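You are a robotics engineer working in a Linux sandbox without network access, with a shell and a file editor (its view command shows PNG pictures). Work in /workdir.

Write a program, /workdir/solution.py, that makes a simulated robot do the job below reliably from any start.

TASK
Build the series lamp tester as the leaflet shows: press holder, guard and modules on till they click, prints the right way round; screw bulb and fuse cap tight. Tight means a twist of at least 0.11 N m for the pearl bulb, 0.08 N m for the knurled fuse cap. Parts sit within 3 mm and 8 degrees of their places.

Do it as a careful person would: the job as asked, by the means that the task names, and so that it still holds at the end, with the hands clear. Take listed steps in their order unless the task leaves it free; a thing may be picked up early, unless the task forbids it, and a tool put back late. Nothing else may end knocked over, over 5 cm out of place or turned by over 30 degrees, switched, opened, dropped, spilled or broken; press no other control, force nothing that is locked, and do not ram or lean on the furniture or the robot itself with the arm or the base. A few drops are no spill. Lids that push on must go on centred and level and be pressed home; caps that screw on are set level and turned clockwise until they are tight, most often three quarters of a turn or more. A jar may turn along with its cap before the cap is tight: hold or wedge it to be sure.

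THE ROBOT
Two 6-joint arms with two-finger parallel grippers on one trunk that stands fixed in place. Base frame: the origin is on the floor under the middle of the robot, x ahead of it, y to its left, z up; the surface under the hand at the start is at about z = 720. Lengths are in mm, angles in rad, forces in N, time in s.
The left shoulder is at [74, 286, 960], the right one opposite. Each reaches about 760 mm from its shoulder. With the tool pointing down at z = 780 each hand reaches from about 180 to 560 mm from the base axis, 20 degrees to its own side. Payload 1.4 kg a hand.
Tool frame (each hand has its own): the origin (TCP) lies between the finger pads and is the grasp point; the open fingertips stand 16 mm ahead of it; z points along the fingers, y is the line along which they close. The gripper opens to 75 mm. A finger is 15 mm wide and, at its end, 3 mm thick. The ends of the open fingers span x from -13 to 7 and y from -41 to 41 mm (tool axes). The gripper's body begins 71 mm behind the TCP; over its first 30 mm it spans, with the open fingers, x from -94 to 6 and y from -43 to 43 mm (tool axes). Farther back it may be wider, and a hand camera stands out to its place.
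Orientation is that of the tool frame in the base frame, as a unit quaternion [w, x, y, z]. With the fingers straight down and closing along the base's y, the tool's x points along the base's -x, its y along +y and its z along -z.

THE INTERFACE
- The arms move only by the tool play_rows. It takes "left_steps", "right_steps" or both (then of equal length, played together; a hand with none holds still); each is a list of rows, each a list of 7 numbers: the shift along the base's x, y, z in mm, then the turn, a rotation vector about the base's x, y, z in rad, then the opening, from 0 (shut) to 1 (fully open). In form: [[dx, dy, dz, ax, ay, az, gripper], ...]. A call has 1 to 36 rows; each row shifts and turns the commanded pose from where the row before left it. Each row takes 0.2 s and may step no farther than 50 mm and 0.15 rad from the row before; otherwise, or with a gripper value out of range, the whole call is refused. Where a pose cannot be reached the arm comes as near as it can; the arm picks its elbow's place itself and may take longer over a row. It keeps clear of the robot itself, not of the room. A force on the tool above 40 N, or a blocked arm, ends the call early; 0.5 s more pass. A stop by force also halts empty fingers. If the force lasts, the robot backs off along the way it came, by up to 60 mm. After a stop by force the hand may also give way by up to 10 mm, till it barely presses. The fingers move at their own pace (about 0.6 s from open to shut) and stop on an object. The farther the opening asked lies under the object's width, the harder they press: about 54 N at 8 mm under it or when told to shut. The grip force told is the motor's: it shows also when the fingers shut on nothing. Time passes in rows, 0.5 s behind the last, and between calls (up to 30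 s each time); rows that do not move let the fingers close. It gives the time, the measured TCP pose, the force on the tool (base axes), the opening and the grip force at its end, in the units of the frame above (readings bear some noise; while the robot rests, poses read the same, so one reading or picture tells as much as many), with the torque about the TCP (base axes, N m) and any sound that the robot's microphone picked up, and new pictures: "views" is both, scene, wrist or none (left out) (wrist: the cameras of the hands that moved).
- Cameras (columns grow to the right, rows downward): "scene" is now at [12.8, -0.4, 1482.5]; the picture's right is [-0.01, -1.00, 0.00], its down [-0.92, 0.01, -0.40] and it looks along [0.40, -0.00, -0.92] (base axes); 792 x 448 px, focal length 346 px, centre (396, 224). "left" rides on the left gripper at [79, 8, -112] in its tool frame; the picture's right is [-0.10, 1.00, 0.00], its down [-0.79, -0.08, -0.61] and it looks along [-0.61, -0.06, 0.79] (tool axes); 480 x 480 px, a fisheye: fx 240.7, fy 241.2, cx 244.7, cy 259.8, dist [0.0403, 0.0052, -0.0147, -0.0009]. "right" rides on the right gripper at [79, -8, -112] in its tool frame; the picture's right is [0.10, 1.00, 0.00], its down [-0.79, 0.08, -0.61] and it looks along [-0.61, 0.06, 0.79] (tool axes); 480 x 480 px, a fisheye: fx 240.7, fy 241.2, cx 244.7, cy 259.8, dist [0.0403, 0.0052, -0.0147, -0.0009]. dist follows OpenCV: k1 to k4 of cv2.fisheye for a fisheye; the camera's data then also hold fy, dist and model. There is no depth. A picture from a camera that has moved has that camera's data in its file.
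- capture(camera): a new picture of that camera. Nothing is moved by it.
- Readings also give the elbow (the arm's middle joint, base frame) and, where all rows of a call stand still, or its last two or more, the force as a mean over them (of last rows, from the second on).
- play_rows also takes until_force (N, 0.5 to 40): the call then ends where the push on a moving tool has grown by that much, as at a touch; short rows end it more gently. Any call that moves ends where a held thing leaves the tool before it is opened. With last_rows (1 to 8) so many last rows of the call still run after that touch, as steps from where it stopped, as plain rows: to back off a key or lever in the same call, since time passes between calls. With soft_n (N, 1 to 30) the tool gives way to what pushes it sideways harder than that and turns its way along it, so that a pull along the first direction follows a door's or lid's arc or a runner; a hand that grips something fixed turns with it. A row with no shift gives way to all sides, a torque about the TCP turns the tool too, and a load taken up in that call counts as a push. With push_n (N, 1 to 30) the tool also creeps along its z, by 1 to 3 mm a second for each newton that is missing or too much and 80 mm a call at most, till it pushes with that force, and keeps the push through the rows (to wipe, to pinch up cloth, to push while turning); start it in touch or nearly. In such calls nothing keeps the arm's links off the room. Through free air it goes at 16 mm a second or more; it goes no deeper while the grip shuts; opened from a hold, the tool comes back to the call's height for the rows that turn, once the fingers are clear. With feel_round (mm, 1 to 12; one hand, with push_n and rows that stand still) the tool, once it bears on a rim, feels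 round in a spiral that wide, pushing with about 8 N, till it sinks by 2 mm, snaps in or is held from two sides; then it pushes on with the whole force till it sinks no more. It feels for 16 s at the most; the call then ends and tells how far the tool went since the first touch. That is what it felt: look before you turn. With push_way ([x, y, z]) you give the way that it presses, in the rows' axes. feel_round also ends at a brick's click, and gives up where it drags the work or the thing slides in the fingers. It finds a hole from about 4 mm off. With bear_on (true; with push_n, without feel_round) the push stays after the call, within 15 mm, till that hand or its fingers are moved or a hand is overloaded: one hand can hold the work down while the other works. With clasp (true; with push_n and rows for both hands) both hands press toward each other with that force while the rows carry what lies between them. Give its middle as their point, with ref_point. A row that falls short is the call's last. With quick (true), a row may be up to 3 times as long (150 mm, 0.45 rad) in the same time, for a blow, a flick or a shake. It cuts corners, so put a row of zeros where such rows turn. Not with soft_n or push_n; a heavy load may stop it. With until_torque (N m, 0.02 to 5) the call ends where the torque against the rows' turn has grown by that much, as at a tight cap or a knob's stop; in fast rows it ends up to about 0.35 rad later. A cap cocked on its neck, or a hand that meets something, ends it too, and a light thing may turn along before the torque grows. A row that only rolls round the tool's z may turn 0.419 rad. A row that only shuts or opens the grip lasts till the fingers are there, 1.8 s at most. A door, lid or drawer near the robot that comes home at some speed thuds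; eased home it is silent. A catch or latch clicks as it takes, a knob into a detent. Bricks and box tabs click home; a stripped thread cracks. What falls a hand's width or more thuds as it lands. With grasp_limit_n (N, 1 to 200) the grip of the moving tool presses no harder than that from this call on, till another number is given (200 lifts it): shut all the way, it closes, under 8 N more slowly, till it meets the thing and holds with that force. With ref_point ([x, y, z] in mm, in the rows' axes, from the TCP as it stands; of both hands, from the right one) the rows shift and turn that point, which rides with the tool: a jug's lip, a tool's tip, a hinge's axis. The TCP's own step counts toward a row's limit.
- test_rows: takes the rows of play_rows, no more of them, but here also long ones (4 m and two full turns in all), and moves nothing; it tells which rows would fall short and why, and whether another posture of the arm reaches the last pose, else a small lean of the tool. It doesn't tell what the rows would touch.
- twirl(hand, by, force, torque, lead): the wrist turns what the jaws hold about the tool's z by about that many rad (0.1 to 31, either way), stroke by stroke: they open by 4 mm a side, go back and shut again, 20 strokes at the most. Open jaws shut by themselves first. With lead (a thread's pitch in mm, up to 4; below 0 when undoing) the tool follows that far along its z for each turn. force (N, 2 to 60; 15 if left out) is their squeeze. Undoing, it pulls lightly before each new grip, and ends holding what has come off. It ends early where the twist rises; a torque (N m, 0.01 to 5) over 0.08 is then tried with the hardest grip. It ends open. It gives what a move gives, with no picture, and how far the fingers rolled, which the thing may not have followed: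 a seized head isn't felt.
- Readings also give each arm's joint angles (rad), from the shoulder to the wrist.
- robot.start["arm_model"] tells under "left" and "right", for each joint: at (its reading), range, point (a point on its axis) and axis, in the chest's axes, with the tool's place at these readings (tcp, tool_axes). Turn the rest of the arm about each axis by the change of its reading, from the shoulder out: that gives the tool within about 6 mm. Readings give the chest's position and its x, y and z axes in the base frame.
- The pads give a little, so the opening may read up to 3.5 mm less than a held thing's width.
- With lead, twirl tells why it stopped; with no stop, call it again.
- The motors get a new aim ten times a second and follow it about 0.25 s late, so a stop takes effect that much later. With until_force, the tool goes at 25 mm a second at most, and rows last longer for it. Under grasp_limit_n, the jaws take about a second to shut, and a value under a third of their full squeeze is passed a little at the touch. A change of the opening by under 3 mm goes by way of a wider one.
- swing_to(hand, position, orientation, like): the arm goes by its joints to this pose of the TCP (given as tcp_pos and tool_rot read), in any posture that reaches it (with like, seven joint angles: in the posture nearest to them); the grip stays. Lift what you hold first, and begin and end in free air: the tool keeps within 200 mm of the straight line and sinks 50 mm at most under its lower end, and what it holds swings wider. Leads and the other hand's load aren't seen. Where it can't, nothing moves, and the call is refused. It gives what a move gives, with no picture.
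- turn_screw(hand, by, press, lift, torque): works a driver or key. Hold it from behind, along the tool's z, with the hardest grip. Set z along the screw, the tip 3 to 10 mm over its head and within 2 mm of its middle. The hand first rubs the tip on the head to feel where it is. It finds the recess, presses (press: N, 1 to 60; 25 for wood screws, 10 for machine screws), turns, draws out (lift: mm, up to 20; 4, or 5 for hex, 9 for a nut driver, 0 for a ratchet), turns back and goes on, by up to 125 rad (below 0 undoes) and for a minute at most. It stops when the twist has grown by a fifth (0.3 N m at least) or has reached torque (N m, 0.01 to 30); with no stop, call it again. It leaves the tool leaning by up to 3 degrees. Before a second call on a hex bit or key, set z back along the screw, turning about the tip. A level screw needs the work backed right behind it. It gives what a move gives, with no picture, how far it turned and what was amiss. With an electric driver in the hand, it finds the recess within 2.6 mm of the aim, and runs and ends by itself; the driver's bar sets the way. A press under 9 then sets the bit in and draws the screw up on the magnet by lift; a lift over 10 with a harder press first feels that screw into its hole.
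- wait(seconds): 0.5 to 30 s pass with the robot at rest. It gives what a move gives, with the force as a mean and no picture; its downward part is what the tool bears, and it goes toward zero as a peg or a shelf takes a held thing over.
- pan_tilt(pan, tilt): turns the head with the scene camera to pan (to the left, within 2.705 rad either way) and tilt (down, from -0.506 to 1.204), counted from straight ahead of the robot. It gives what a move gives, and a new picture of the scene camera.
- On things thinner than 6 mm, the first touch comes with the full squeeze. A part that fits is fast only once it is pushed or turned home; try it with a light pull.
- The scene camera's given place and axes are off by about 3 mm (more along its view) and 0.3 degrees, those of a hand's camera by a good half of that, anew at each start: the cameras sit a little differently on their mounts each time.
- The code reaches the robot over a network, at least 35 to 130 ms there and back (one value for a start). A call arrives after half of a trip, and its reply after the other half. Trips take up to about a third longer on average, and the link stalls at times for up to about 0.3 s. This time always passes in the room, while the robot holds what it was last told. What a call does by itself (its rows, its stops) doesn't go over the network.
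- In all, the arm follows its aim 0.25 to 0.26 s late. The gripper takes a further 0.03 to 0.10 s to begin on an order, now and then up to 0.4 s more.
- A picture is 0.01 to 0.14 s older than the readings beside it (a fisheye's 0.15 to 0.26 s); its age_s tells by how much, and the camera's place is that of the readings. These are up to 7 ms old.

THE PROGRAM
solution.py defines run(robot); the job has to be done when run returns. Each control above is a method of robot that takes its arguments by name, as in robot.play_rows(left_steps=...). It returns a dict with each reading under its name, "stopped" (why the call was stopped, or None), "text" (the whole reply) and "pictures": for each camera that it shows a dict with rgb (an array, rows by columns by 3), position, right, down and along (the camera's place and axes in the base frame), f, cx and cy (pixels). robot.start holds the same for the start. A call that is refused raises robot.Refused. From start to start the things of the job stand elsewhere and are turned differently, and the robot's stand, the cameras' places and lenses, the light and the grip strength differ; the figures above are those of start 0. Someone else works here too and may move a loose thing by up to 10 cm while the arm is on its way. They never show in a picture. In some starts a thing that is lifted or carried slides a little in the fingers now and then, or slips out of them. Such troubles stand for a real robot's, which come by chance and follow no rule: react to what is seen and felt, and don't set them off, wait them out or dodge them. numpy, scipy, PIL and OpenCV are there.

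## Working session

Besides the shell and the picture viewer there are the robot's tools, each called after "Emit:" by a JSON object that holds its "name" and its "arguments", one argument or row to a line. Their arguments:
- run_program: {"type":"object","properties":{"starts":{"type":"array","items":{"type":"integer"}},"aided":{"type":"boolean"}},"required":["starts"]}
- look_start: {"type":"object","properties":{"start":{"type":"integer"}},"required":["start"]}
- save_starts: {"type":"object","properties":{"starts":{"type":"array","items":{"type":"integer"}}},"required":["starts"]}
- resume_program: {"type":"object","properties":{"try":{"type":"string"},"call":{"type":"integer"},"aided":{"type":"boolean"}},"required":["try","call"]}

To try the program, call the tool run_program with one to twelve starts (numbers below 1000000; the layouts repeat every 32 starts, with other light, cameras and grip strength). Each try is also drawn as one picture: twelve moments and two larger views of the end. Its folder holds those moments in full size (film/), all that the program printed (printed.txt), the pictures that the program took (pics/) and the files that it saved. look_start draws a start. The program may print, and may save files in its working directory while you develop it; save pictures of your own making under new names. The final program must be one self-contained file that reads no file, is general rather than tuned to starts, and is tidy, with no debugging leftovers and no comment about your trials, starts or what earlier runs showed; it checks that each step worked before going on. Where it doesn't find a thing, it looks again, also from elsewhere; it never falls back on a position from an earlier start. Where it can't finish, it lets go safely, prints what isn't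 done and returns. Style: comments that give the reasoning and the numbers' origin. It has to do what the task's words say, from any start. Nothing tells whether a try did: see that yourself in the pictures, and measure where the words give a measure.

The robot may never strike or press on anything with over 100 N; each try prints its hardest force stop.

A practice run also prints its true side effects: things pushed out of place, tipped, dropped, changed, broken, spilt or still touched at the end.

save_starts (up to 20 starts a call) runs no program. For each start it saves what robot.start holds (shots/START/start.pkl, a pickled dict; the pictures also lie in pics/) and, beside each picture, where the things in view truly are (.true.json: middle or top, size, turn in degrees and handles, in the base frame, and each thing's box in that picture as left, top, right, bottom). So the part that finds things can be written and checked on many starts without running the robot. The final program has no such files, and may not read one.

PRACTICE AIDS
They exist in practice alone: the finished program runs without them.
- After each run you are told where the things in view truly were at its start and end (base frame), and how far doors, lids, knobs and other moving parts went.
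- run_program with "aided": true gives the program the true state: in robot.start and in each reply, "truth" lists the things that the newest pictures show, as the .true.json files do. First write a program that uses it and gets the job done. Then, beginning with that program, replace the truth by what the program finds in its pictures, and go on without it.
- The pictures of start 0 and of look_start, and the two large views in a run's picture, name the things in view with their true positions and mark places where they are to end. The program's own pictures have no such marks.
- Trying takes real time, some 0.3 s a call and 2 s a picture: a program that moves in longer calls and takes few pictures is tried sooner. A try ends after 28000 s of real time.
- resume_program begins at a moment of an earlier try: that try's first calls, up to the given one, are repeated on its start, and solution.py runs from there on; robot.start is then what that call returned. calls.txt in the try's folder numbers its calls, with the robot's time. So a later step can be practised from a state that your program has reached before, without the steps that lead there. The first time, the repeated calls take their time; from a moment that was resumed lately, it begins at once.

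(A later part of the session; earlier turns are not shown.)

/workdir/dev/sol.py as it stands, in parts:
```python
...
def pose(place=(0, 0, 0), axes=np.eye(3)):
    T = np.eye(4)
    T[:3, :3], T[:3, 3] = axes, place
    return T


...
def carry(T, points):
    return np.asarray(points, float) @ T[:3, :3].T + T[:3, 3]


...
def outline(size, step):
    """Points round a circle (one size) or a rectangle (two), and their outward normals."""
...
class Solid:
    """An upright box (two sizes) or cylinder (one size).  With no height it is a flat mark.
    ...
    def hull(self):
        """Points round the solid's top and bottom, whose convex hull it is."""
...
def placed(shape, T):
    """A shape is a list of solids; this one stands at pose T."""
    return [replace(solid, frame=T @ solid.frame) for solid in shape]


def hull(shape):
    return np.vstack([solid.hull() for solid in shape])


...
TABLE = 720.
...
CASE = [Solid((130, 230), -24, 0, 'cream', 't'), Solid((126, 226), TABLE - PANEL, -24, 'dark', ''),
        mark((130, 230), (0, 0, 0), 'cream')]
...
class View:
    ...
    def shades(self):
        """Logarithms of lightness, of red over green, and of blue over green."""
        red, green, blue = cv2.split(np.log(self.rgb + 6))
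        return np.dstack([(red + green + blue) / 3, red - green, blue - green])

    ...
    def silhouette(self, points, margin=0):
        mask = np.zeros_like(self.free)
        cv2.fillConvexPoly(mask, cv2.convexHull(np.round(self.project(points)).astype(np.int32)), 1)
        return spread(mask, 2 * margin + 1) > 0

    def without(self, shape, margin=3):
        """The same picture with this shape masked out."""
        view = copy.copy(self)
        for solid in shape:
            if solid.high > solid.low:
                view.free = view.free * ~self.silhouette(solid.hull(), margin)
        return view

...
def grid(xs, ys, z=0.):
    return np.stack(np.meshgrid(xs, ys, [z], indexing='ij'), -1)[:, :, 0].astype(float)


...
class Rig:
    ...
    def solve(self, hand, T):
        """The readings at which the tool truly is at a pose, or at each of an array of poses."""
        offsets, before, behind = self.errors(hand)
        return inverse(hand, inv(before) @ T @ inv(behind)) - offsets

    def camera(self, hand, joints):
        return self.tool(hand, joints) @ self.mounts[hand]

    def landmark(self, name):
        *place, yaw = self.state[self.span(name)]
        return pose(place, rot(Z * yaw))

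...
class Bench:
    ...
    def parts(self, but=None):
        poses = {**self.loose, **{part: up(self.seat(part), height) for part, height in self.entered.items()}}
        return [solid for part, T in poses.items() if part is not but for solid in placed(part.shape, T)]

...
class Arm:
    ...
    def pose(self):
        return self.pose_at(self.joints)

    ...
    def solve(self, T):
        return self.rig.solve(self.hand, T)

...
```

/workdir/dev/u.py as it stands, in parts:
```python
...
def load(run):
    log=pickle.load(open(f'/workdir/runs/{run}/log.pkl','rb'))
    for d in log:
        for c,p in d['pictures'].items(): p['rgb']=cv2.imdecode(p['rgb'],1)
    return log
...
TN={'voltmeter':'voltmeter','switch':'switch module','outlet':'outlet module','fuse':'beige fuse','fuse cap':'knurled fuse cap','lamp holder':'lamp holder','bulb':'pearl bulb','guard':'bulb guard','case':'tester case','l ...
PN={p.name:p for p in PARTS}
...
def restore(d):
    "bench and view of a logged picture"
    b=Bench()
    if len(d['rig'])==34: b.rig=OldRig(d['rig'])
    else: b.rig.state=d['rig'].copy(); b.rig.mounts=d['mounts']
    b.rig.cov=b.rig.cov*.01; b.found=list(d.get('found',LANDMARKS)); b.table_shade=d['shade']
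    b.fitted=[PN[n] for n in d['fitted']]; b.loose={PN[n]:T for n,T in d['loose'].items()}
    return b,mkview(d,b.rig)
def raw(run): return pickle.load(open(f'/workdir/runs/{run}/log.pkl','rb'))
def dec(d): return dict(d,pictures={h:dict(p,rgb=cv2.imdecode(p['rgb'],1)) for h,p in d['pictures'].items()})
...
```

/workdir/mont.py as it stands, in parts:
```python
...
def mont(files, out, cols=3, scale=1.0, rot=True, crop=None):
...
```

```bash
cd /workdir; cat src/p8_job.py
```

```text
# ----------------------------------------------------------------------------------- the job

# For the left hand (x, y, yaw, tilt): between them these views cover its half of the table twice.
OUTLOOKS = ((370, 390, .4, 0), (550, 350, 0, .3), (520, 120, -.3, .3), (370, 90, 0, 0))
CLOSE_LOOK = 55     # this far over a grip, the fingertips are 20 mm or more over any part
SURE = .17          # from close by, parts score 0.3 to 0.5 and clutter up to 0.12


class Job:
    def __init__(self, robot):
        self.bench = Bench()
        self.arms = [Arm(robot, hand, self.bench.rig) for hand in SIDE]
        self.planner = Planner(self.bench, self.arms)
        self.out = list(self.arms)          # the arms that are not parked
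        self.surveys = 0
        self.taken_at = None                # the pose at which the held part was picked up
        self.fast = None                    # the last part that clicked or came tight

    @property
    def carrier(self):
        return next((arm for arm in self.arms if arm.part), None)

    def park(self, but=None):
        for arm in [arm for arm in self.out if arm is not but]:
            arm.move(*self.planner.route(arm, tool((300, 400 * SIDE[arm.hand], 960))))
            self.out.remove(arm)

    def travel(self, arm, goal):
        """Only one arm at a time is out, so they never meet."""
        self.park(but=arm)
        self.out = [arm]
        arm.move(*self.planner.route(arm, goal))

    def look(self, arm):
        """A picture, and the case's pose in it if that shows."""
        self.bench.rig.age(arm.hand)
        view = arm.look()
        masked = view.without(arm.load, 6)
        case = self.bench.track(masked, 'case', .15)
        view.camera = masked.camera
        return view, case

    def survey(self, wanted):
        """Finds everything anew.  From the second time on, the wanted part may have tumbled."""
        bench, views = self.bench, []
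        shift = rot(Z * 2.4 * self.surveys) @ X * 25 * (self.surveys > 0)       # other views each time
        for arm in self.arms:
            side = SIDE[arm.hand]
            for x, y, yaw, tilt in OUTLOOKS:
                outlook = tool(shift + (x, y * side, 930), yaw * side, tilt)
                self.travel(arm, arm.raised(outlook, 50 if arm.part else 0))
                bench.rig.age(arm.hand)
                views.append(arm.look().without(arm.load, 6))
        self.park()
        self.surveys += 1
        entered, bench.entered, bench.loose = bench.entered, {}, {}
        bench.find_landmarks(views)
        bench.entered = entered
        if 'case' not in bench.found:
            raise Trouble('the case is not to be seen')
        # Big parts come first, so that their edges are not taken for small ones.
        for part in sorted(PARTS, key=lambda part: -np.ptp(hull(part.shape), axis=0).prod()):
            if part not in bench.fitted + list(entered) + [arm.part for arm in self.arms]:
                sure, T = bench.search(views, part)
                if sure < 1.5 * SURE and part is wanted and self.surveys > 1:
                    sure, T = max((sure, T), bench.search(views, part, tumbled=True), key=lambda find: find[0])
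                #@ dbg('survey', part, T, f'{sure:.2f}')
                if sure > SURE / 2 and not bench.at_mouth(part, T):
                    bench.loose[part] = T
                elif part is wanted and self.surveys > 1:       # its mouth hides much of it, so that takes a close look
                    bench.entered[part] = part.start

    def approach(self, part):
        """Brings a hand over the part and finds it there, or within the 10 cm by which it may have been moved."""
        bench = self.bench
        if part not in bench.loose:
            raise Trouble(f'the {part.name} is not to be seen')
        arm, grip, width = self.planner.pick(part)
        for _ in range(5):
            expected, looker = bench.loose[part], arm
            arm.opening = OPEN
            self.travel(arm, arm.raised(expected @ grip, CLOSE_LOOK))
            view, _ = self.look(arm)
            for reach in (40, 140):
                sure, T = bench.search([view], part, not upright(expected), expected, reach)
                #@ dbg('close', part, T, f'{sure:.2f} reach {reach}')
                if sure > SURE:
                    break
            else:
                bench.let_down.append((part, expected[:3, 3]))
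                raise Trouble(f'the {part.name} is not where it was')
            bench.loose[part] = bench.turn_right(view, part, T) if part.light and upright(T) else T
            #@ part.light and dbg('print', part, bench.loose[part], f'{bench.contrast(view, part, bench.loose[part]):.2f}')
            arm, grip, width = self.planner.pick(part)
            if arm is looker and alike(arm.pose, arm.raised(bench.loose[part] @ grip, CLOSE_LOOK), 20, .3):
                return arm, grip, width
        raise Trouble(f'the {part.name} cannot be pinned down')

    def grasp(self, arm, part, width, squeeze):
        arm.set_fingers(0, grasp_limit_n=squeeze)
        #@ dbg('width', None, None, arm.hand, arm.width, 'tilt', round(np.degrees(np.arccos(-arm.pose[2, 2]))))
        if not -4.5 < arm.width - width < 2:                # the pads give by up to 3.5 mm
            arm.set_fingers(width + SPARE)
            self.planner.failed.append(arm.pose)
            raise Trouble(f'the fingers did not close on the {part.name}')

    def withdraw(self, arm):
        arm.move(up(arm.pose, 8), arm.raised(arm.pose, CLOSE_LOOK), pace=.6)

    def fetch(self, part):
        """Picks the part up, if a last look shows it between the fingers."""
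        bench = self.bench
        arm, grip, width = self.approach(part)
        T = bench.loose[part]
        arm.opening = width + SPARE
        arm.move(arm.raised(T @ grip, CLOSE_LOOK))
        arm.move(up(T @ grip, 10), T @ grip, pace=.5, free=False)
        view, scenery = arm.look(), bench.fixtures() + bench.parts(but=part)
        tilt = .01 if T[2, 2] > .999 else .04
        found = fit(view, part.shape, T, doubt([2, 2, 1.2, tilt, tilt, .03]), scenery=scenery, spacing=2)
        if found.count < 15:                # something hides it, so the look from above has to do
            found = Fit(T, 1)
        elif found.score < .65:             # a finger may have pushed it
            starts = [pose(shift) @ T for shift in grid((-5, 0, 5), (-5, 0, 5)).reshape(-1, 3)]
            pushed = best_fit(view, part.shape, T, doubt([5, 5, 1.2, tilt, tilt, .2]), starts, scenery)
            found = pushed if pushed.score > found.score + .1 else found
        #@ dbg('at', part, found.pose, f'{found.score:.2f}/{found.count} moved {g6(gap(found.pose, T))} arm off {g6(gap(arm.pose, found.pose @ grip))}')
        if found.score < .55:
            print(f'the {part.name} is not between the fingers; looking again')
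            self.planner.failed.append(arm.pose)
            return self.withdraw(arm)
        arm.land(found.pose @ grip, 1.8)
        held = inv(arm.pose) @ found.pose
        self.grasp(arm, part, width, part.squeeze)
        arm.part, arm.held, arm.gripped = part, held, arm.width
        self.taken_at = found.pose
        del bench.loose[part]
        arm.move(up(arm.pose, bench.rise(part, found.pose)), pace=.4)

    def inspect(self, arm, view):
        """Measures how the held part sits in the fingers.  Returns the line of sight.

        A picture tells little along that line, so there the old figure stands unless the part has clearly slid.
        """
        guess, shape = arm.pose @ arm.held, arm.part.shape
        scenery = self.bench.fixtures() if arm.part.over else ()        # the bulb hides some of the guard
        sight = unit(guess[:3, 3] - view.camera[:3, 3])
        cov = doubt([2, 2, 2, .015, .015, .015])
        cov[:3, :3] -= np.outer(sight, sight) * (2 ** 2 - .3 ** 2)
        found = fit(view, shape, guess, cov, (5, 3, 2, 2), scenery=scenery, spacing=2)
        if found.score < .65:
            cov = doubt([5, 2, 5, .02, .15, .02], arm.pose[:3, :3])
            slid = best_fit(view, shape, guess, cov, [up(guess, -drop) for drop in (0, 5, 10)], scenery)
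            found = slid if slid.score > found.score + .2 else found
        #@ dbg('in hand', None, None, f'{found.score:.2f}/{found.count} {g6(gap(found.pose, guess))}')
        if found.score < .4:
            raise Trouble(f'the {arm.part.name} does not show in the fingers')
        arm.held = inv(arm.pose) @ found.pose
        return sight

    def let_go(self, arm):
        arm.push(0)
        arm.set_fingers(arm.gripped + SPARE)
        self.withdraw(arm)

    def set_down(self, arm, T):
        self.travel(arm, arm.raised(T @ inv(arm.held), arm.part.sunk + 25))
        with suppress(Trouble):             # if the picture shows nothing sure, the old figure has to do
            self.inspect(arm, self.look(arm)[0])
        goal = T @ inv(arm.held)
        arm.land(up(goal, 8), 3)
        arm.move(up(goal, -4), pace=.3, free=False)         # the soft arm makes a newton of those 4 mm
        self.bench.loose[arm.part] = T
        self.let_go(arm)

    def insert(self, arm, T):
        """Puts the held part into its mouth: it hovers 3 mm over that till a picture shows it in line, then goes down."""
        bench, part = self.bench, arm.part
        in_case = inv(bench.rig.landmark('case')) @ T
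        hover, stuck, misses = part.mouth + part.over + 3, False, 0
        self.travel(arm, arm.raised(T @ inv(arm.held), hover + 22))
        for attempt in range(30):
            view, case = self.look(arm)
            if case is None:
                raise Trouble('the case is not where it was')
            sight = self.inspect(arm, view)
            # If it keeps missing, the error is likely where the picture is blind: toward or away from the camera.
            seat = pose(unit(sight * [1, 1, 0]) * (0, 0, 0, 1.5, -1.5, 3, -3)[misses % 7]) @ case @ in_case
            offset = gap(arm.pose @ arm.held, seat)
            #@ dbg('STUCK' if stuck else 'offset', part, arm.pose @ arm.held, g6(offset))
            if stuck and abs(offset[2] - part.mouth) < 8:
                # It stands on the rim, and that tells how far along the line of sight it is.
                arm.held = inv(arm.pose) @ pose(sight * (part.mouth - offset[2]) / sight[2]) @ arm.pose @ arm.held
                offset[2] = part.mouth
            goal = seat @ inv(arm.held)
            if stuck:
                arm.move(up(arm.pose, 4), pace=.5, free=False)
                hover, stuck, misses = min(hover, max(offset[2], part.mouth) + 3), False, misses + 1
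            elif abs(offset[2] - hover) < 3 and np.all(abs(offset[:2]) < part.play + attempt / 40):
                stuck = not self.go_in(arm, goal)
                if not stuck:
                    return
                continue
            arm.land(up(goal, hover), .6 * part.play)
        arm.move(up(arm.pose, 10), free=False)
        raise Trouble(f'the {part.name} does not go into its mouth')

    def go_in(self, arm, goal):
        """Lowers the part into its mouth, and tells whether it went in.

        The first aim is 11 mm under the mouth, which makes some 3 N if the part stands on the rim; then it is shaken.
        """
        def below(height):
            #@ dbg('went', None, None, g6(gap(arm.pose, goal)))
            return arm.clicked or gap(arm.pose, goal)[2] < height
        part, arm.clicked = arm.part, False
        arm.move(up(goal, part.mouth - 11), pace=.3, free=False)
        if not below(part.mouth - 4):
            arm.shake(up(goal, part.mouth - 11))
        # A thread's mouth is wide, but a part that is set on it 2 mm off its middle tips over.
        if not below(part.mouth - 4) or (part.thread and np.hypot(*gap(arm.pose, goal)[:2]) > 1.8):
            return False
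        if not arm.clicked:
            arm.move(up(goal, part.start - 3), pace=.3, free=False)
        return below(max(part.mouth - 7, part.mouth / 2))

    def press_home(self, arm):
        """The catches take some 12 N.  At 35 N the robot would stop by itself."""
        for force in (8, 14, 20):
            if not arm.clicked:
                arm.push(force)
                #@ dbg('push', None, None, force, arm.clicked, arm.pose[2, 3].round(1))
        return arm.clicked

    def deliver(self, arm):
        bench, part = self.bench, arm.part
        T, seated = self.planner.destination(arm, self.taken_at)
        #@ dbg('to', None, None, seated, T[:3, 3].round(), T[2, :3].round(1))
        if not seated:
            return self.set_down(arm, T)
        try:
            self.insert(arm, T)
            if part.press and self.press_home(arm):
                self.fast = part
        except Trouble:
            if not arm.part and bench.at_mouth(part, arm.pose @ arm.held):      # it slipped right over its mouth
                bench.entered[part] = part.start
            raise
        bench.entered[part] = part.start
        self.let_go(arm)
        self.check(arm, part)

    def check(self, arm, part):
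        """Measures how deep the part sits in its mouth.  If it is home and fast, it counts as fitted."""
        bench = self.bench
        view, case = self.look(arm)
        if case is None:
            raise Trouble('the case is not where it was')
        del bench.entered[part]
        height = bench.depth(view, part, case @ pose(part.seat))
        if height is None:
            sure, T = bench.search([view], part, True, bench.seat(part), 100)
            #@ dbg('close', part, T, f'{sure:.2f} by its mouth')
            if sure < SURE:
                raise Trouble(f'the {part.name} is not in its mouth')
            bench.loose[part] = T
        elif height < 2 and (self.fast is part or not (part.press or part.thread)):
            bench.fitted.append(part)
        else:
            bench.entered[part] = height

    def visit(self, part, steps):
        """Brings the best hand for a stroke over a part that is in its mouth, and checks on it."""
        arm, grip, width, angles = self.planner.stroke(part, steps)
        arm.opening = width + SPARE
        self.travel(arm, arm.raised(self.bench.seat(part) @ turn(Z * angles[0]) @ grip, CLOSE_LOOK + self.bench.entered[part]))
        self.check(arm, part)
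        return arm, grip, width, angles

    def press(self, part):
        """Presses a part that is in its mouth home, with the fingertips on its rim."""
        arm, grip, width, angles = self.visit(part, 0)
        if not (part.press and part in self.bench.entered):
            return
        goal = up(self.bench.seat(part) @ turn(Z * angles[0]) @ grip, self.bench.entered[part] + part.press[0] - part.holds[0][0])
        arm.set_fingers(width - part.press[1])
        arm.land(up(goal, 4), .8)
        arm.clicked = False
        arm.move(up(goal, -4), pace=.3, free=False)
        self.press_home(arm)
        self.fast = part                    # it clicked, or was pressed so firmly that it must have done so before
        arm.push(0)
        arm.move(up(arm.pose, 8), arm.raised(arm.pose, 40), pace=.6)
        arm.set_fingers(width + SPARE)
        self.check(arm, part)

    def screw(self, part):
        """Turns the part clockwise about the upright, stroke by stroke, till a fresh grip soon meets the twist."""
        bench = self.bench
        pitch, turns, twist, squeeze = part.thread
        arm, grip, width, angles = self.visit(part, 7)
        if part not in bench.entered:
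            return
        seat, height = bench.seat(part), bench.entered[part]

        def arc(angles, height):
            return arm.solve(np.array([up(seat, height) @ turn(Z * angle) @ grip for angle in angles]))
        arm.move(*(up(seat, height + rise) @ turn(Z * angles[0]) @ grip for rise in (10, 0)), pace=.5)
        for _ in range(int((turns + 1.5) * 2 * np.pi / np.ptp(angles))):
            self.grasp(arm, part, width, squeeze)
            before = arm.pose
            ran_free = arm.follow(arc(angles[1:], height - 2), free=False, until_torque=twist)
            turned = -yaw_of(arm.pose @ inv(before))
            #@ dbg('stroke', part, None, ran_free, round(turned, 2), 'of', np.ptp(angles).round(2), 'h', round(height, 1), 'w', arm.width, arm.reading[arm.hand + '_grip_force'], arm.reading[arm.hand + '_ft_torque'])
            arm.set_fingers(width + SPARE)
            if not ran_free and turned < .5:
                self.fast = part
                break
            height = max(0, height - pitch * turned / 2 / np.pi)
            arm.follow(arc(angles[angles > angles[0] - max(turned, .1)][::-1], height))
        self.withdraw(arm)
        self.check(arm, part)

    def install(self, part):
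        """Takes the next step for the part, whatever state it is in, till it is fitted."""
        for _ in range(12):
            if self.carrier:
                self.deliver(self.carrier)
            elif part not in self.bench.entered:
                self.fetch(part)
            elif part.thread:
                self.screw(part)
            else:
                self.press(part)
            if part in self.bench.fitted:
                return
        raise Trouble(f'the {part.name} does not get home')

    def build(self):
        """Fits the parts in the leaflet's order.  After any trouble it surveys the table again."""
        for part in PARTS:
            self.planner.failed = []
            for attempt in range(8):
                try:
                    if attempt or not self.surveys:
                        self.survey(part)
                    if attempt > 1 and self.carrier:        # this grip has failed twice: take it afresh
                        self.set_down(self.carrier, self.planner.destination(self.carrier, self.taken_at, home=False)[0])
                    self.install(part)
                    print(f'the {part.name} is fitted')
                    break
                except Trouble as trouble:
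                    print(f'{trouble}; looking again')
            else:
                return

    def finish(self):
        """Puts back what a hand still holds, and takes both hands clear."""
        with suppress(Trouble):
            if self.carrier:
                self.set_down(self.carrier, self.taken_at)
        with suppress(Trouble):
            self.park()
        missing = [part.name for part in PARTS if part not in self.bench.fitted]
        print(f'not done: {", ".join(missing)}' if missing else 'the lamp tester is built')


def run(robot):
    job = Job(robot)
    job.build()
    job.finish()
```

```bash
cd /workdir; cat go.sh; cat dev/wrap.py; cat dev/u.py; cat dev/ed.py; cat src/build.py
```

```text
#!/bin/sh
# builds, freezes a copy and points solution.py at it; $1 = extra arguments of trial()
cd /workdir && python3 src/build.py && cp dev/sol.py dev/sol_s.py && cat > solution.py <<EOT
import os, sys; os.environ['OPENBLAS_NUM_THREADS']='1'; sys.path.insert(0,'/workdir/dev')
import sol_s, wrap
def run(robot): wrap.trial(sol_s,robot,$1)
EOT
"dev wrapper: logs calls (with truth) while the program itself never sees the truth"
import pickle,time,cv2,sys,os
class Proxy:
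    def __init__(s,robot):
        s._r=robot; s.Refused=robot.Refused; s.log=[]; s.truth={}; s.tag=''; s.t0=time.time(); s.extra=lambda:{}
        s.start=s._note('start',{},robot.start)
    def _note(s,fn,kw,r):
        for t in r.get('truth') or []: s.truth[t['name']]=t
        d={k:v for k,v in r.items() if k not in('pictures','arm_model','text')}
        hand=next((h for h in('left','right') if h+'_steps' in kw),None)
        notes=[l for l in r.get('text','').split('\n') if not l.startswith(('time_s','left','right','chest','head','stops so far'))]
        d.update(tag=s.tag,hand=hand,fn=fn,kw=kw,notes=notes,wall=time.time()-s.t0,cpu=time.process_time(),**s.extra())
        d['pictures']={c:dict(p,rgb=cv2.imencode('.png',p['rgb'])[1]) for c,p in (r.get('pictures') or {}).items() if fn!='start'}
        s.log.append(d); s.last=d
        if fn!='start' and (r.get('stopped') or notes): print(f'   [{len(s.log)-1} {s.tag}]',r.get('stopped'),notes)
        return {k:v for k,v in r.items() if k!='truth'}
    def play_rows(s,**kw): return s._note('play_rows',kw,s._r.play_rows(**kw))
    def save(s): pickle.dump(s.log,open('log.pkl','wb'))
TN={'voltmeter':'voltmeter','switch':'switch module','outlet':'outlet module','fuse':'beige fuse','fuse cap':'knurled fuse cap','lamp holder':'lamp holder','bulb':'pearl bulb','guard':'bulb guard'}
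def trial(sol,robot,only=None,body=None,cheat=False,drops=0,tries=5):
    "runs the job with logging; prints the estimates against the truth (in the case's frame)"
    import numpy as np, functools, traceback
    np.set_printoptions(linewidth=200,suppress=True,precision=2); cv2.setNumThreads(1)
    out=sys.stdout; sys.stdout=open('dbg.txt','w',buffering=1)
    start=int(os.getcwd().split('start')[-1])
    if isinstance(only,dict): only=only.get(start)
    if isinstance(drops,dict): drops=drops.get(start,0)
    if isinstance(only,str): only=[p.name for i,p in enumerate(sol.PARTS) if str(i) in only]
    r=Proxy(robot); job=sol.Job(r); b=job.bench
    r.extra=lambda:dict(rig=b.rig.state.copy(),held={a.hand:(a.part.name,a.held) for a in job.arms if a.part},fitted=[p.name for p in b.fitted],loose={p.name:T for p,T in b.loose.items()},shade=b.table_shade,mounts=b.rig.mounts,found=list(b.found),entered={p.name:h for p,h in b.entered.items()})
    def dbg(what,part,T,*a):
        s=''
        t=part and r.truth.get(TN[part.name]); c=r.truth.get('tester case')
        if t and c:
            R=sol.rot(sol.Z*np.radians(c['yaw']+90)); p=R.T@(np.array([*t['centre'][:2],t['foot_top_z'][0]])-[*c['centre'][:2],770])
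            s=f"| true {(p-part.seat).round(0)} yaw {(t['yaw']-c['yaw']+180)%360-180:.0f} tilt {t['tilt']}"
            if T is not None and what in('survey','close','print','at'):
                E=sol.inv(b.rig.landmark('case'))@T; s=f"| err {(E[:3,3]-p).round(1)} yaw {(np.degrees(sol.yaw_of(E))-t['yaw']+c['yaw']+180)%360-180:.0f} tilt {np.degrees(np.arccos(min(1,E[2,2]))):.0f}/{t['tilt']}"
        print(f"{len(r.log)-1} t{r.last['time_s']:.0f} {what}",part.name if part else '',*a,s,flush=True)
    sol.dbg=dbg
    if cheat:
        real=b.search
        def search(views,part,tumbled=False,*a):
            t=r.truth.get(TN[part.name]); c=r.truth.get('tester case')
            if len(views)==1 or not t: return real(views,part,tumbled,*a)
            C=sol.pose([*c['centre'][:2],770],sol.rot(sol.Z*np.radians(c['yaw']+90)))
            T=b.rig.landmark('case')@sol.inv(C)@sol.pose([*t['centre'][:2],t['foot_top_z'][0]],sol.rot(sol.Z*np.radians(t['yaw']+90)))
            if t['tilt']<2: return .9,T
            return real(views,part,True,T,35) if tumbled or part.name not in dropped[-1:] else (0,None)
        b.search=search
    dropped=[]
    if drops:
        import random; rnd=random.Random(start); play=sol.Arm.play
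        left={p.name:(drops if isinstance(drops,int) else drops.count(str(i))) for i,p in enumerate(sol.PARTS)}
        def dropping(arm,path,*a,**k):
            if arm.part and left[arm.part.name] and len(path)>5 and rnd.random()<.8:
                name=arm.part.name; left[name]-=1; dropped.append(name); play(arm,path[:rnd.randint(2,len(path))],still=0)
                dbg('DROP',arm.part,None,(arm.pose@arm.held)[:3,3].round()); arm.part=None
                arm.opening=arm.gripped+20; play(arm,[],still=3); arm.opening=0; play(arm,[],still=2)
                raise sol.Trouble(f'the {name} was dropped on purpose')
            return play(arm,path,*a,**k)
        sol.Arm.play=dropping
    for name in 'survey approach fetch set_down insert go_in press_home let_go check press screw'.split():
        def wrap(f,name=name):
            def g(*a,**k):
                old=r.tag; r.tag=name
                try: return f(*a,**k)
                finally: r.tag=old
            return g
        setattr(job,name,wrap(getattr(job,name)))
    try:
        if body: body(job,r)
        elif only:
            job.survey(sol.PARTS[0])
            for p in sol.PARTS:
                if p.name in only:
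                    job.planner.failed=[]
                    for k in range(tries):
                        try:
                            if k: job.survey(p)
                            if k>2 and job.carrier: job.set_down(job.carrier, job.planner.destination(job.carrier, job.taken_at, home=False)[0])
                            job.install(p); print('FITTED',p.name); break
                        except sol.Trouble as e: print('TROUBLE',e)
                    else:
                        print('GIVEN UP',p.name)
                        if job.carrier or p in sol.PARTS[3:]: break
                        b.entered={}
        else: job.build()
        job.finish()
    except Exception: traceback.print_exc(file=sys.stdout)
    finally:
        print('DONE',len(b.fitted),'sim',r.last['time_s'],'wall',round(time.time()-r.t0),'cpu',round(time.process_time()),'MB',__import__('resource').getrusage(0).ru_maxrss//1024); r.save()
        sys.stdout=out; print('fitted',len(b.fitted))
import sys,pickle,glob,time; sys.path.insert(0,'/workdir')
from mont import mont
from sol import *
np.set_printoptions(linewidth=200,suppress=True,precision=2)
def load(run):
    log=pickle.load(open(f'/workdir/runs/{run}/log.pkl','rb'))
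    for d in log:
        for c,p in d['pictures'].items(): p['rgb']=cv2.imdecode(p['rgb'],1)
    return log
def qread(d,h):
    w,x,y,z=d[h+'_tool_rot']; return inverse(h,pose(d[h+'_tcp_pos'],Rotation.from_quat([x,y,z,w]).as_matrix()))
def mkview(d,rig,h=None):
    h=h or d['hand']; return View(d['pictures'][h],h,qread(d,h),max(14,d[h+'_grip_width']),rig)
TN={'voltmeter':'voltmeter','switch':'switch module','outlet':'outlet module','fuse':'beige fuse','fuse cap':'knurled fuse cap','lamp holder':'lamp holder','bulb':'pearl bulb','guard':'bulb guard','case':'tester case','left pad':'lamp parts pad','right pad':'module pad','leaflet':'lamp tester leaflet'}
PN={p.name:p for p in PARTS}
def truths(log):
    T={}
    for d in log:
        for t in d.get('truth') or []: T.setdefault(t['name'],t)
    return {k:T[n] for k,n in TN.items() if n in T}
def tpose(n,t):
    R=rot(Z*np.radians(t['yaw']+90)); c=t['centre'][:2]
    if n=='case': return pose(c+[770],R)
    if 'pad' in n: return pose(c+[t['foot_top_z'][1]],R)
    if n=='leaflet': return pose(c+[720],R)@pose([-96,0,0])
    return pose(c+[t['foot_top_z'][0]],R)
def fmt(g): return f"{g[:3].round(1)} {np.degrees(g[3:]).round(1)}"
def draw(view,items,scale=2,box=None,g=.7):
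    im=cv2.resize((255*(view.lens['rgb'][...,::-1]/255.)**g).astype(np.uint8),None,fx=scale,fy=scale,interpolation=cv2.INTER_CUBIC)
    for shape,T in items:
        p=view.edges(shape,T)[1]
        for q,m in zip(p,view.sees(p)):
            if np.all(abs(q)<2000): cv2.circle(im,tuple(int(a) for a in np.round(((q+.5)*scale-.5)*16)),10,(0,255,255) if m else (255,0,0),-1,cv2.LINE_AA,4)
    if box:
        c=np.round((p.min(0)+p.max(0))/2*scale).astype(int); r=int(box*scale)
        im=cv2.copyMakeBorder(im,r,r,r,r,0)[max(0,c[1]):max(0,c[1])+2*r,max(0,c[0]):max(0,c[0])+2*r]
    return im
SURVEYS=sorted(p.split('/')[-1] for p in glob.glob('/workdir/runs/014_*'))+['013_start%d'%k for k in (7,8,10,11,13,24)]
def survey(run):
    log=load(run); rig=Rig()
    L=[d for d in log if d['tag']=='survey' and d['hand'] in d['pictures']]
    if run<'014': keep=L
    else: keep=[d for d,e in zip(L,L[1:]+[None]) if e is None or e['hand']!=d['hand'] or np.linalg.norm(np.subtract(e[e['hand']+'_tcp_pos'],d[d['hand']+'_tcp_pos']))>30]
    return rig,[mkview(d,rig) for d in keep],truths(log)

class OldRig(Rig):
    def __init__(s,old):
        super().__init__(); s.old=old; s.state[28:]=old[18:]; s.mounts={h:mount(h)@pose(old[9*i+6:9*i+9]) for i,h in enumerate(SIDE)}
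        for i in (0,1): s.state[14*i:14*i+14]=np.r_[old[9*i:9*i+6],np.zeros(8)]
def restore(d):
    "bench and view of a logged picture"
    b=Bench()
    if len(d['rig'])==34: b.rig=OldRig(d['rig'])
    else: b.rig.state=d['rig'].copy(); b.rig.mounts=d['mounts']
    b.rig.cov=b.rig.cov*.01; b.found=list(d.get('found',LANDMARKS)); b.table_shade=d['shade']
    b.fitted=[PN[n] for n in d['fitted']]; b.loose={PN[n]:T for n,T in d['loose'].items()}
    return b,mkview(d,b.rig)
def raw(run): return pickle.load(open(f'/workdir/runs/{run}/log.pkl','rb'))
def dec(d): return dict(d,pictures={h:dict(p,rgb=cv2.imdecode(p['rgb'],1)) for h,p in d['pictures'].items()})
def crop(view,items,scale=5,r=55,g=.6,at=None):
    c=view.project(carry(items[0][1],Z*16) if at is None else at); M=np.array([[scale,0,(r-c[0])*scale],[0,scale,(r-c[1])*scale]])
    im=cv2.warpAffine((255*(view.lens['rgb'][...,::-1]/255.)**g).astype(np.uint8),M,(2*r*scale,2*r*scale),flags=cv2.INTER_CUBIC)
    for shape,T in items:
        p=view.edges(shape,T)[1]
        for q,m in zip(p,view.sees(p)):
            if np.all(abs(q)<2000): cv2.circle(im,tuple(int(a) for a in np.round((M@[*q,1])*16)),14,(0,255,255) if m else (255,0,0),-1,cv2.LINE_AA,4)
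    return im
def edit(f,*pairs):
    p='/workdir/src/'+f; s=open(p).read()
    for a,b in pairs:
        if isinstance(a,tuple):
            i=s.index(a[0]); j=s.index(a[1],i); s=s[:i]+b+s[j:]
        else:
            assert s.count(a)==1,(f,a,s.count(a)); s=s.replace(a,b)
    open(p,'w').write(s)
"lines that begin with '#@ ' are debug lines: live in dev/sol.py, stripped from dev/final.py"
import glob,re
s=''.join(open(f).read() for f in sorted(glob.glob('/workdir/src/p*.py'))).rstrip()+'\n'
open('/workdir/dev/final.py','w').write(re.sub(r'(?m)^ *#@ .*\n','',s))
open('/workdir/dev/sol.py','w').write(re.sub(r'(?m)^( *)#@ ',r'\1',s)+'''
def dbg(*a): pass
def g6(g): return f"{g[:3].round(1)} {np.degrees(g[3:]).round(1)}"
''')
```

```bash
cd /workdir; cat dev/t3.py dev/t4.py dev/t7.py dev/t8.py dev/c9.py; ls runs | tail -30
```

```text
"dataset of close looks"
from u import *
D=[]
for path in sorted(glob.glob('/workdir/runs/01[68]_*')):
    run=path.split('/')[-1]; log=raw(run); tr={}
    for k,(d,e) in enumerate(zip(log,log[1:])):
        tr.update({t['name']:t for t in d.get('truth') or []})
        if d['tag']=='approach' and d['pictures'] and not (e['tag']=='approach' and e['pictures']):
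            D.append(dict(d,run=run,k=k,rig=e['rig'],truth=dict(tr),seen=[t['name'] for t in d['truth']]))
pickle.dump(D,open('close.pkl','wb')); print(len(D))
from u import *
def surveys(run):
    "the surveys of a log: bench after it, views, truth"
    log=raw(run); tr={}; out=[]; cur=[]
    for k,(d,e) in enumerate(zip(log,log[1:])):
        tr.update({t['name']:t for t in d.get('truth') or []})
        if d['tag']=='survey' and d['pictures'] and not e['pictures']: cur.append(d)
        if len(cur)==8 and (e['tag']!='survey' or e['cpu']-d['cpu']>5):
            b,_=restore(dec(dict(cur[0],**{n:e[n] for n in('rig','shade','loose','fitted','found') if n in e})))
            out.append((k,b,[mkview(dec(c),b.rig) for c in cur],dict(tr))); cur=[]
    return out
if __name__=='__main__':
    k,b,views,tr=surveys('018_start41')[1]; print(k)
    D=b.rig.landmark('case')@inv(tpose('case',tr['tester case'])); T=D@tpose('outlet',tr['outlet module']); p=PN['outlet']; del b.loose[p]
    print(T[:3,3],b.rig.landmark('right pad')[:3,3]); print([s for s in b.spots(views,'dark',False) if np.hypot(*(s-T[:3,3])[:2])<60])
    ims=[crop(v,[(p.shape,T)],scale=4,r=50) for v in views[4:]]
    for v in views[4:]:
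        w=copy.copy(v); w.lens=dict(v.lens,rgb=v.lens['rgb']*(.4+.6*b.bare(v,False).free[...,None])); ims.append(crop(w,[],scale=4,r=50,at=carry(T,Z*16)))
    mont(ims,'/workdir/v/a.png',4)
from u import *
ims=[]
for run,ks,n in (('018_start59',(187,269),'fuse cap'),('018_start43',[int(l.split()[0]) for l in open('/workdir/runs/018_start43/dbg.txt') if 'check lamp' in l][:2],'lamp holder')):
    log=raw(run); p=PN[n]
    for k in ks:
        b,v=restore(dec(dict(log[k],rig=log[k+1]['rig']))); t0=time.time(); b.loose.pop(p,None)
        sure,T=b.search([v],p,True,b.seat(p),100); print(run,k,round(sure,2),fmt(gap(T,b.seat(p))),'tilt',np.degrees(np.arccos(T[2,2])).round(),round(time.time()-t0))
        ims.append(crop(v,[(p.shape,T)],scale=3,r=65,at=carry(b.seat(p),Z*20)))
mont(ims,'/workdir/v/a.png',4)
from u import *
ims=[]
for a in sys.argv[1:]:
    run,n,ks=a.split(':'); log=raw(run); p=PN[n]
    for k in map(int,ks.split(',')):
        b,v=restore(dec(dict(log[k],rig=log[k+1]['rig']))); tr={t['name']:t for d in log[:k+1] for t in d.get('truth') or []}
        D=b.rig.landmark('case')@inv(tpose('case',tr['tester case'])); t=tr[TN[n]]
        ims.append(crop(v,[],scale=3,r=60,g=.8,at=carry(D,t['centre'])))
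mont(ims,'/workdir/v/a.png',4)
"finder on the survey sets"
from u import *
from multiprocessing import Pool
cv2.setNumThreads(1)
def one(run):
    t0=time.process_time(); rig,views,tr=survey(run); b=Bench(); b.rig=rig
    b.find_landmarks(views[:8]); t1=time.process_time()
    D=tpose('case',tr['case'])@inv(b.rig.landmark('case')); out=[]
    for p in sorted(PARTS, key=lambda part: -np.ptp(hull(part.shape), axis=0).prod()):
        sure,T=b.search(views[:8],p)
        if sure>SURE/2: b.loose[p]=T
        e=np.linalg.norm((D@T)[:2,3]-tr[p.name]['centre'][:2]) if T is not None and p.name in tr else -1
        out.append(f'{p.name[-6:]} {sure:.2f}'+(f' BAD{e:.0f}' if not 0<=e<14 else ''))
    print(run[4:],len(b.found),round(t1-t0),round(time.process_time()-t1),*out,sep=' | ',flush=True)
if __name__=='__main__': Pool(2).map(one,sys.argv[1:] or SURVEYS,1)
015_start1
015_start2
015_start9
016_start1
016_start2
016_start3
016_start4
017_start2
017_start4
017_start9
018_start32
018_start34
018_start41
018_start43
018_start45
018_start46
018_start51
018_start59
019_start64
019_start65
019_start66
019_start67
019_start68
019_start69
019_start70
019_start73
019_start75
019_start78
019_start85
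019_start91
```

```bash
cd /workdir/dev; export OPENBLAS_NUM_THREADS=1; cat > m1.py <<'E'
from u import *
D=pickle.load(open('close.pkl','rb'))
print(len(D), D[0].keys())
import collections
print(collections.Counter(d['run'] for d in D))
for r in ('019_start68','019_start69','019_start70','019_start75','019_start85'):
    L=raw(r); print(r,len(L),collections.Counter(d['tag'] for d in L if d['pictures']))
E
python3 m1.py; cat ../mont.py; ls ../runs/019_start64 ../runs/019_start75; ls ../shots | head -50
```

```text
96 dict_keys(['stopped', 'time_s', 'left_tcp_pos', 'left_tool_rot', 'left_wrist_force', 'left_mean force', 'left_ft_torque', 'left_grip_width', 'left_grip_force', 'left_joint angles', 'left_elbow', 'right_tcp_pos', 'right_tool_rot', 'right_wrist_force', 'right_mean force', 'right_ft_torque', 'right_grip_width', 'right_grip_force', 'right_joint angles', 'right_elbow', "right joints allow a turn about the tool's z of", 'chest position', 'chest axes', 'head pan, tilt', 'truth', 'tag', 'hand', 'fn', 'kw', 'notes', 'wall', 'cpu', 'rig', 'held', 'fitted', 'loose', 'shade', 'pictures', 'run', 'k', 'seen'])
Counter({'018_start34': 14, '018_start46': 12, '018_start41': 10, '018_start43': 10, '018_start45': 10, '018_start59': 10, '018_start32': 9, '018_start51': 9, '016_start3': 4, '016_start1': 3, '016_start4': 3, '016_start2': 2})
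019_start68 461 Counter({'survey': 55, 'insert': 46, 'approach': 10, 'check': 8, 'fetch': 7, '': 2})
019_start69 190 Counter({'survey': 54, 'insert': 6, 'approach': 5, 'check': 4, 'fetch': 3, '': 2})
019_start70 205 Counter({'survey': 34, 'check': 8, 'insert': 5, 'approach': 4, 'fetch': 4, '': 2})
019_start75 92 Counter({'survey': 34, 'approach': 4, '': 2})
019_start85 103 Counter({'survey': 32, 'approach': 3, 'check': 3, '': 2, 'fetch': 1})
import sys, cv2, numpy as np
def mont(files, out, cols=3, scale=1.0, rot=True, crop=None):
    ims=[]
    for f in files:
        im=cv2.imread(f) if isinstance(f,str) else f
        if crop: im=im[crop[1]:crop[3],crop[0]:crop[2]]
        if rot: im=im[::-1,::-1]
        im=cv2.resize(im,None,fx=scale,fy=scale,interpolation=cv2.INTER_CUBIC if scale>1 else cv2.INTER_AREA)
        im=np.ascontiguousarray(im)
        if isinstance(f,str): cv2.putText(im,f.split('/')[-1][:-4],(3,14),0,0.5,(0,255,255),1)
        ims.append(im)
    H=max(i.shape[0] for i in ims); W=max(i.shape[1] for i in ims)
    ims=[cv2.copyMakeBorder(i,0,H-i.shape[0],0,W-i.shape[1],0) for i in ims]
    while len(ims)%cols: ims.append(np.zeros_like(ims[0]))
    cv2.imwrite(out,np.vstack([np.hstack(ims[i:i+cols]) for i in range(0,len(ims),cols)]))
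if __name__=='__main__':
    mont(sys.argv[4:],sys.argv[1],int(sys.argv[2]),float(sys.argv[3]))
../runs/019_start64:
dbg.txt
pics
printed.txt
solution.py

../runs/019_start75:
calls.txt
dbg.txt
film
film.png
log.pkl
pics
printed.txt
solution.py
0
1
10
11
12
13
14
15
16
17
18
19
2
20
21
22
23
24
25
26
27
28
29
3
30
31
4
5
6
7
8
9
```

```bash
cd /workdir/dev; export OPENBLAS_NUM_THREADS=1; cat > m2.py <<'E'
from u import *
ims=[]
for run,k in (('019_start75',26),('019_start85',55),('019_start69',55),('019_start69',147)):
    d=dec(raw(run)[k]); im=d['pictures'][d['hand']]['rgb'][...,::-1]; ims.append(cv2.resize(im,None,fx=1.5,fy=1.5))
mont(ims,'/workdir/v/a.png',2)
E
python3 m2.py
```

```text
(no output)
```

View /workdir/v/a.png

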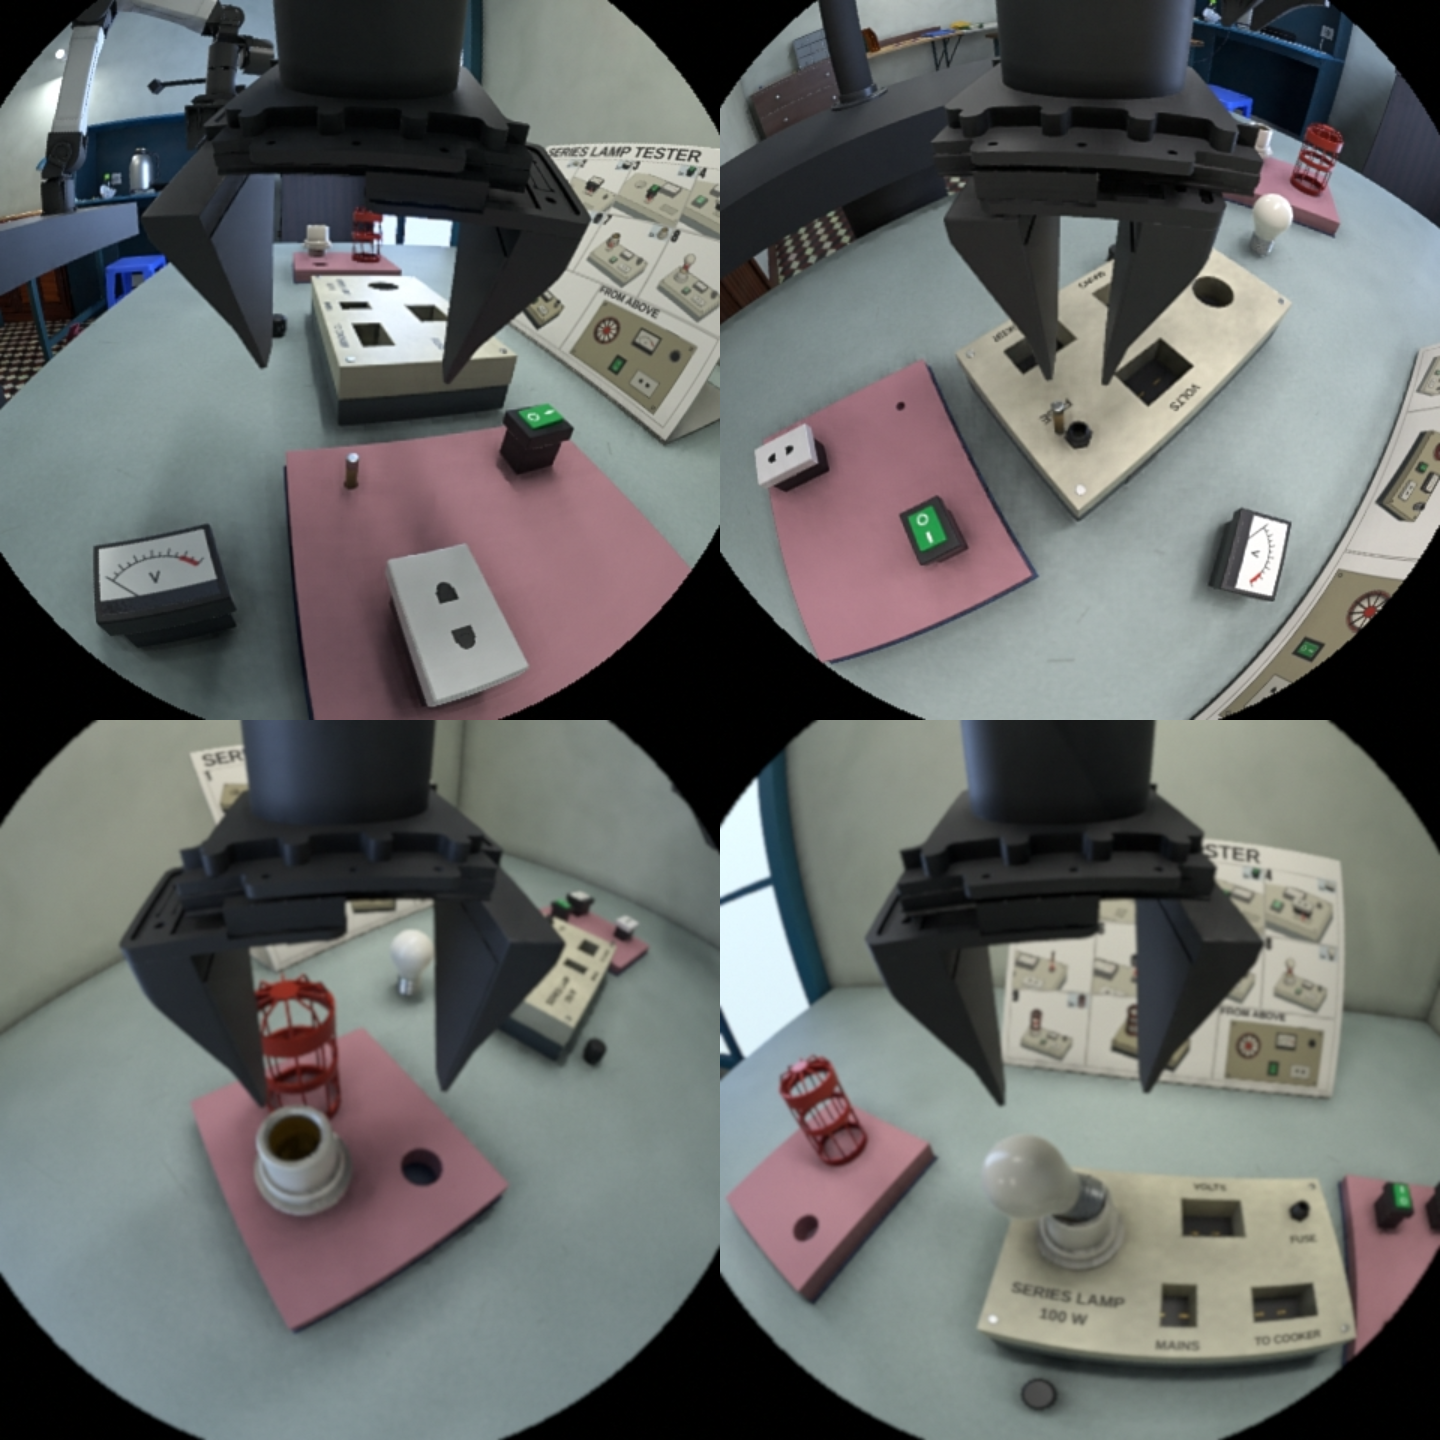

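```bash
cd /workdir/dev; export OPENBLAS_NUM_THREADS=1; cat > t3.py <<'E'
"dataset of close looks (approach and check), with the wanted part"
from u import *
import re
D=[]
for path in sorted(glob.glob('/workdir/runs/01[689]_*')+glob.glob('/workdir/runs/02*')):
    run=path.split('/')[-1]
    try: log=raw(run)
    except Exception: continue
    tr={}
    for k,(d,e) in enumerate(zip(log,log[1:])):
        tr.update({t['name']:t for t in d.get('truth') or []})
        if d['tag']=='approach' and d['pictures'] and not (e['tag']=='approach' and e['pictures']):
            h=d['hand']; tcp=np.array(d[h+'_tcp_pos'])
            if not d['loose']: continue
            n=min(d['loose'],key=lambda n:np.hypot(*(carry(d['loose'][n],PN[n].middle)-tcp)[:2]))
            D.append(dict(d,run=run,k=k,rig=e['rig'],truth=dict(tr),seen=[t['name'] for t in d['truth']],want=n))
pickle.dump(D,open('close.pkl','wb')); print(len(D))
import collections; print(collections.Counter((d['want'],d['truth'][TN[d['want']]]['tilt']>3) for d in D))
print(D[5]['truth']['beige fuse'])
E
python3 t3.py
```

```text
121
Counter({('lamp holder', False): 21, ('fuse cap', False): 17, ('fuse', False): 16, ('voltmeter', False): 14, ('outlet', False): 14, ('switch', False): 9, ('bulb', False): 9, ('guard', False): 7, ('bulb', True): 5, ('fuse cap', True): 5, ('lamp holder', True): 3, ('guard', True): 1})
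{'name': 'beige fuse', 'centre': [403.0, -174.0, 739.0], 'size': [6.0, 6.0, 32.0], 'yaw': -105.0, 'tilt': 0, 'foot_top_z': [723.0, 755.0]}
```

```bash
cd /workdir/dev; export OPENBLAS_NUM_THREADS=1; cat > m3.py <<'E'
from u import *
TOP=Solid((560,1140),0,0,'table',frame=pose((480,0,TABLE)))
def surfaces(b,view):
    "label image"
    view=view.without(b.parts(),5) if 0 else view
    lab=np.zeros(view.free.shape,np.uint8)
    pts=grid(np.arange(200,760,8),np.arange(-580,581,8),TABLE).reshape(-1,3)
    pts=pts[np.linalg.norm(pts-view.camera[:3,3],axis=1)<480]
    lab[view.silhouette(pts)]=1
    for k,name in reversed(list(enumerate(b.found))):
        shape=placed(b.shape(name),b.rig.landmark(name))
        lab[view.silhouette(hull(shape[:2]),5)]=0
        if name!='leaflet':
            inner = outline(tuple(np.subtract(shape[0].size, 10)), 10)[0]
            lab[view.silhouette(carry(shape[0].frame, inner))]=2+k
            for solid in shape[len(CASE):]: lab[view.silhouette(solid.hull(),3)]=0
    return lab*view.free
def resid(view,lab):
    v,u=np.mgrid[-1:1:480j,-1:1:480j]; B=np.dstack([u*0+1,u,v,u*u,u*v,v*v])
    R=np.zeros_like(view.shades)
    for l in set(np.unique(lab))-{0}:
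        m=lab==l; A=B[m][::7]; y=view.shades[m][::7]; r=y-np.median(y,0); med=np.median(y,0)
        for s in (2,1.5,1,1):
            w=1/(1+np.sum((r/[.15*s,.04*s,.04*s])**2,1))**2
            c=np.linalg.solve(A.T@(A*w[:,None])+np.eye(6),A.T@((y-med)*w[:,None])); r=y-med-A@c
        R[m]=view.shades[m]-med-B[m]@c
    return R
if __name__=='__main__':
    ims=[]
    for run,k in (('019_start75',26),('019_start85',55),('019_start69',55),('019_start69',147)):
        log=raw(run); b,v=restore(dec(dict(log[k],rig=log[k+1]['rig']))); t0=time.time(); lab=surfaces(b,v); R=resid(v,lab); print(time.time()-t0)
        ims+=[v.lens['rgb'][...,::-1],np.dstack([np.clip(128+R[...,0]*200,0,255)]*3).astype(np.uint8),np.dstack([np.clip(np.hypot(R[...,1],R[...,2])*1500,0,255)]*3).astype(np.uint8)]
    mont(ims,'/workdir/v/a.png',3,.9)
E
python3 m3.py
```

```text
0.12906432151794434
0.11448264122009277
0.10176873207092285
0.06351065635681152
```

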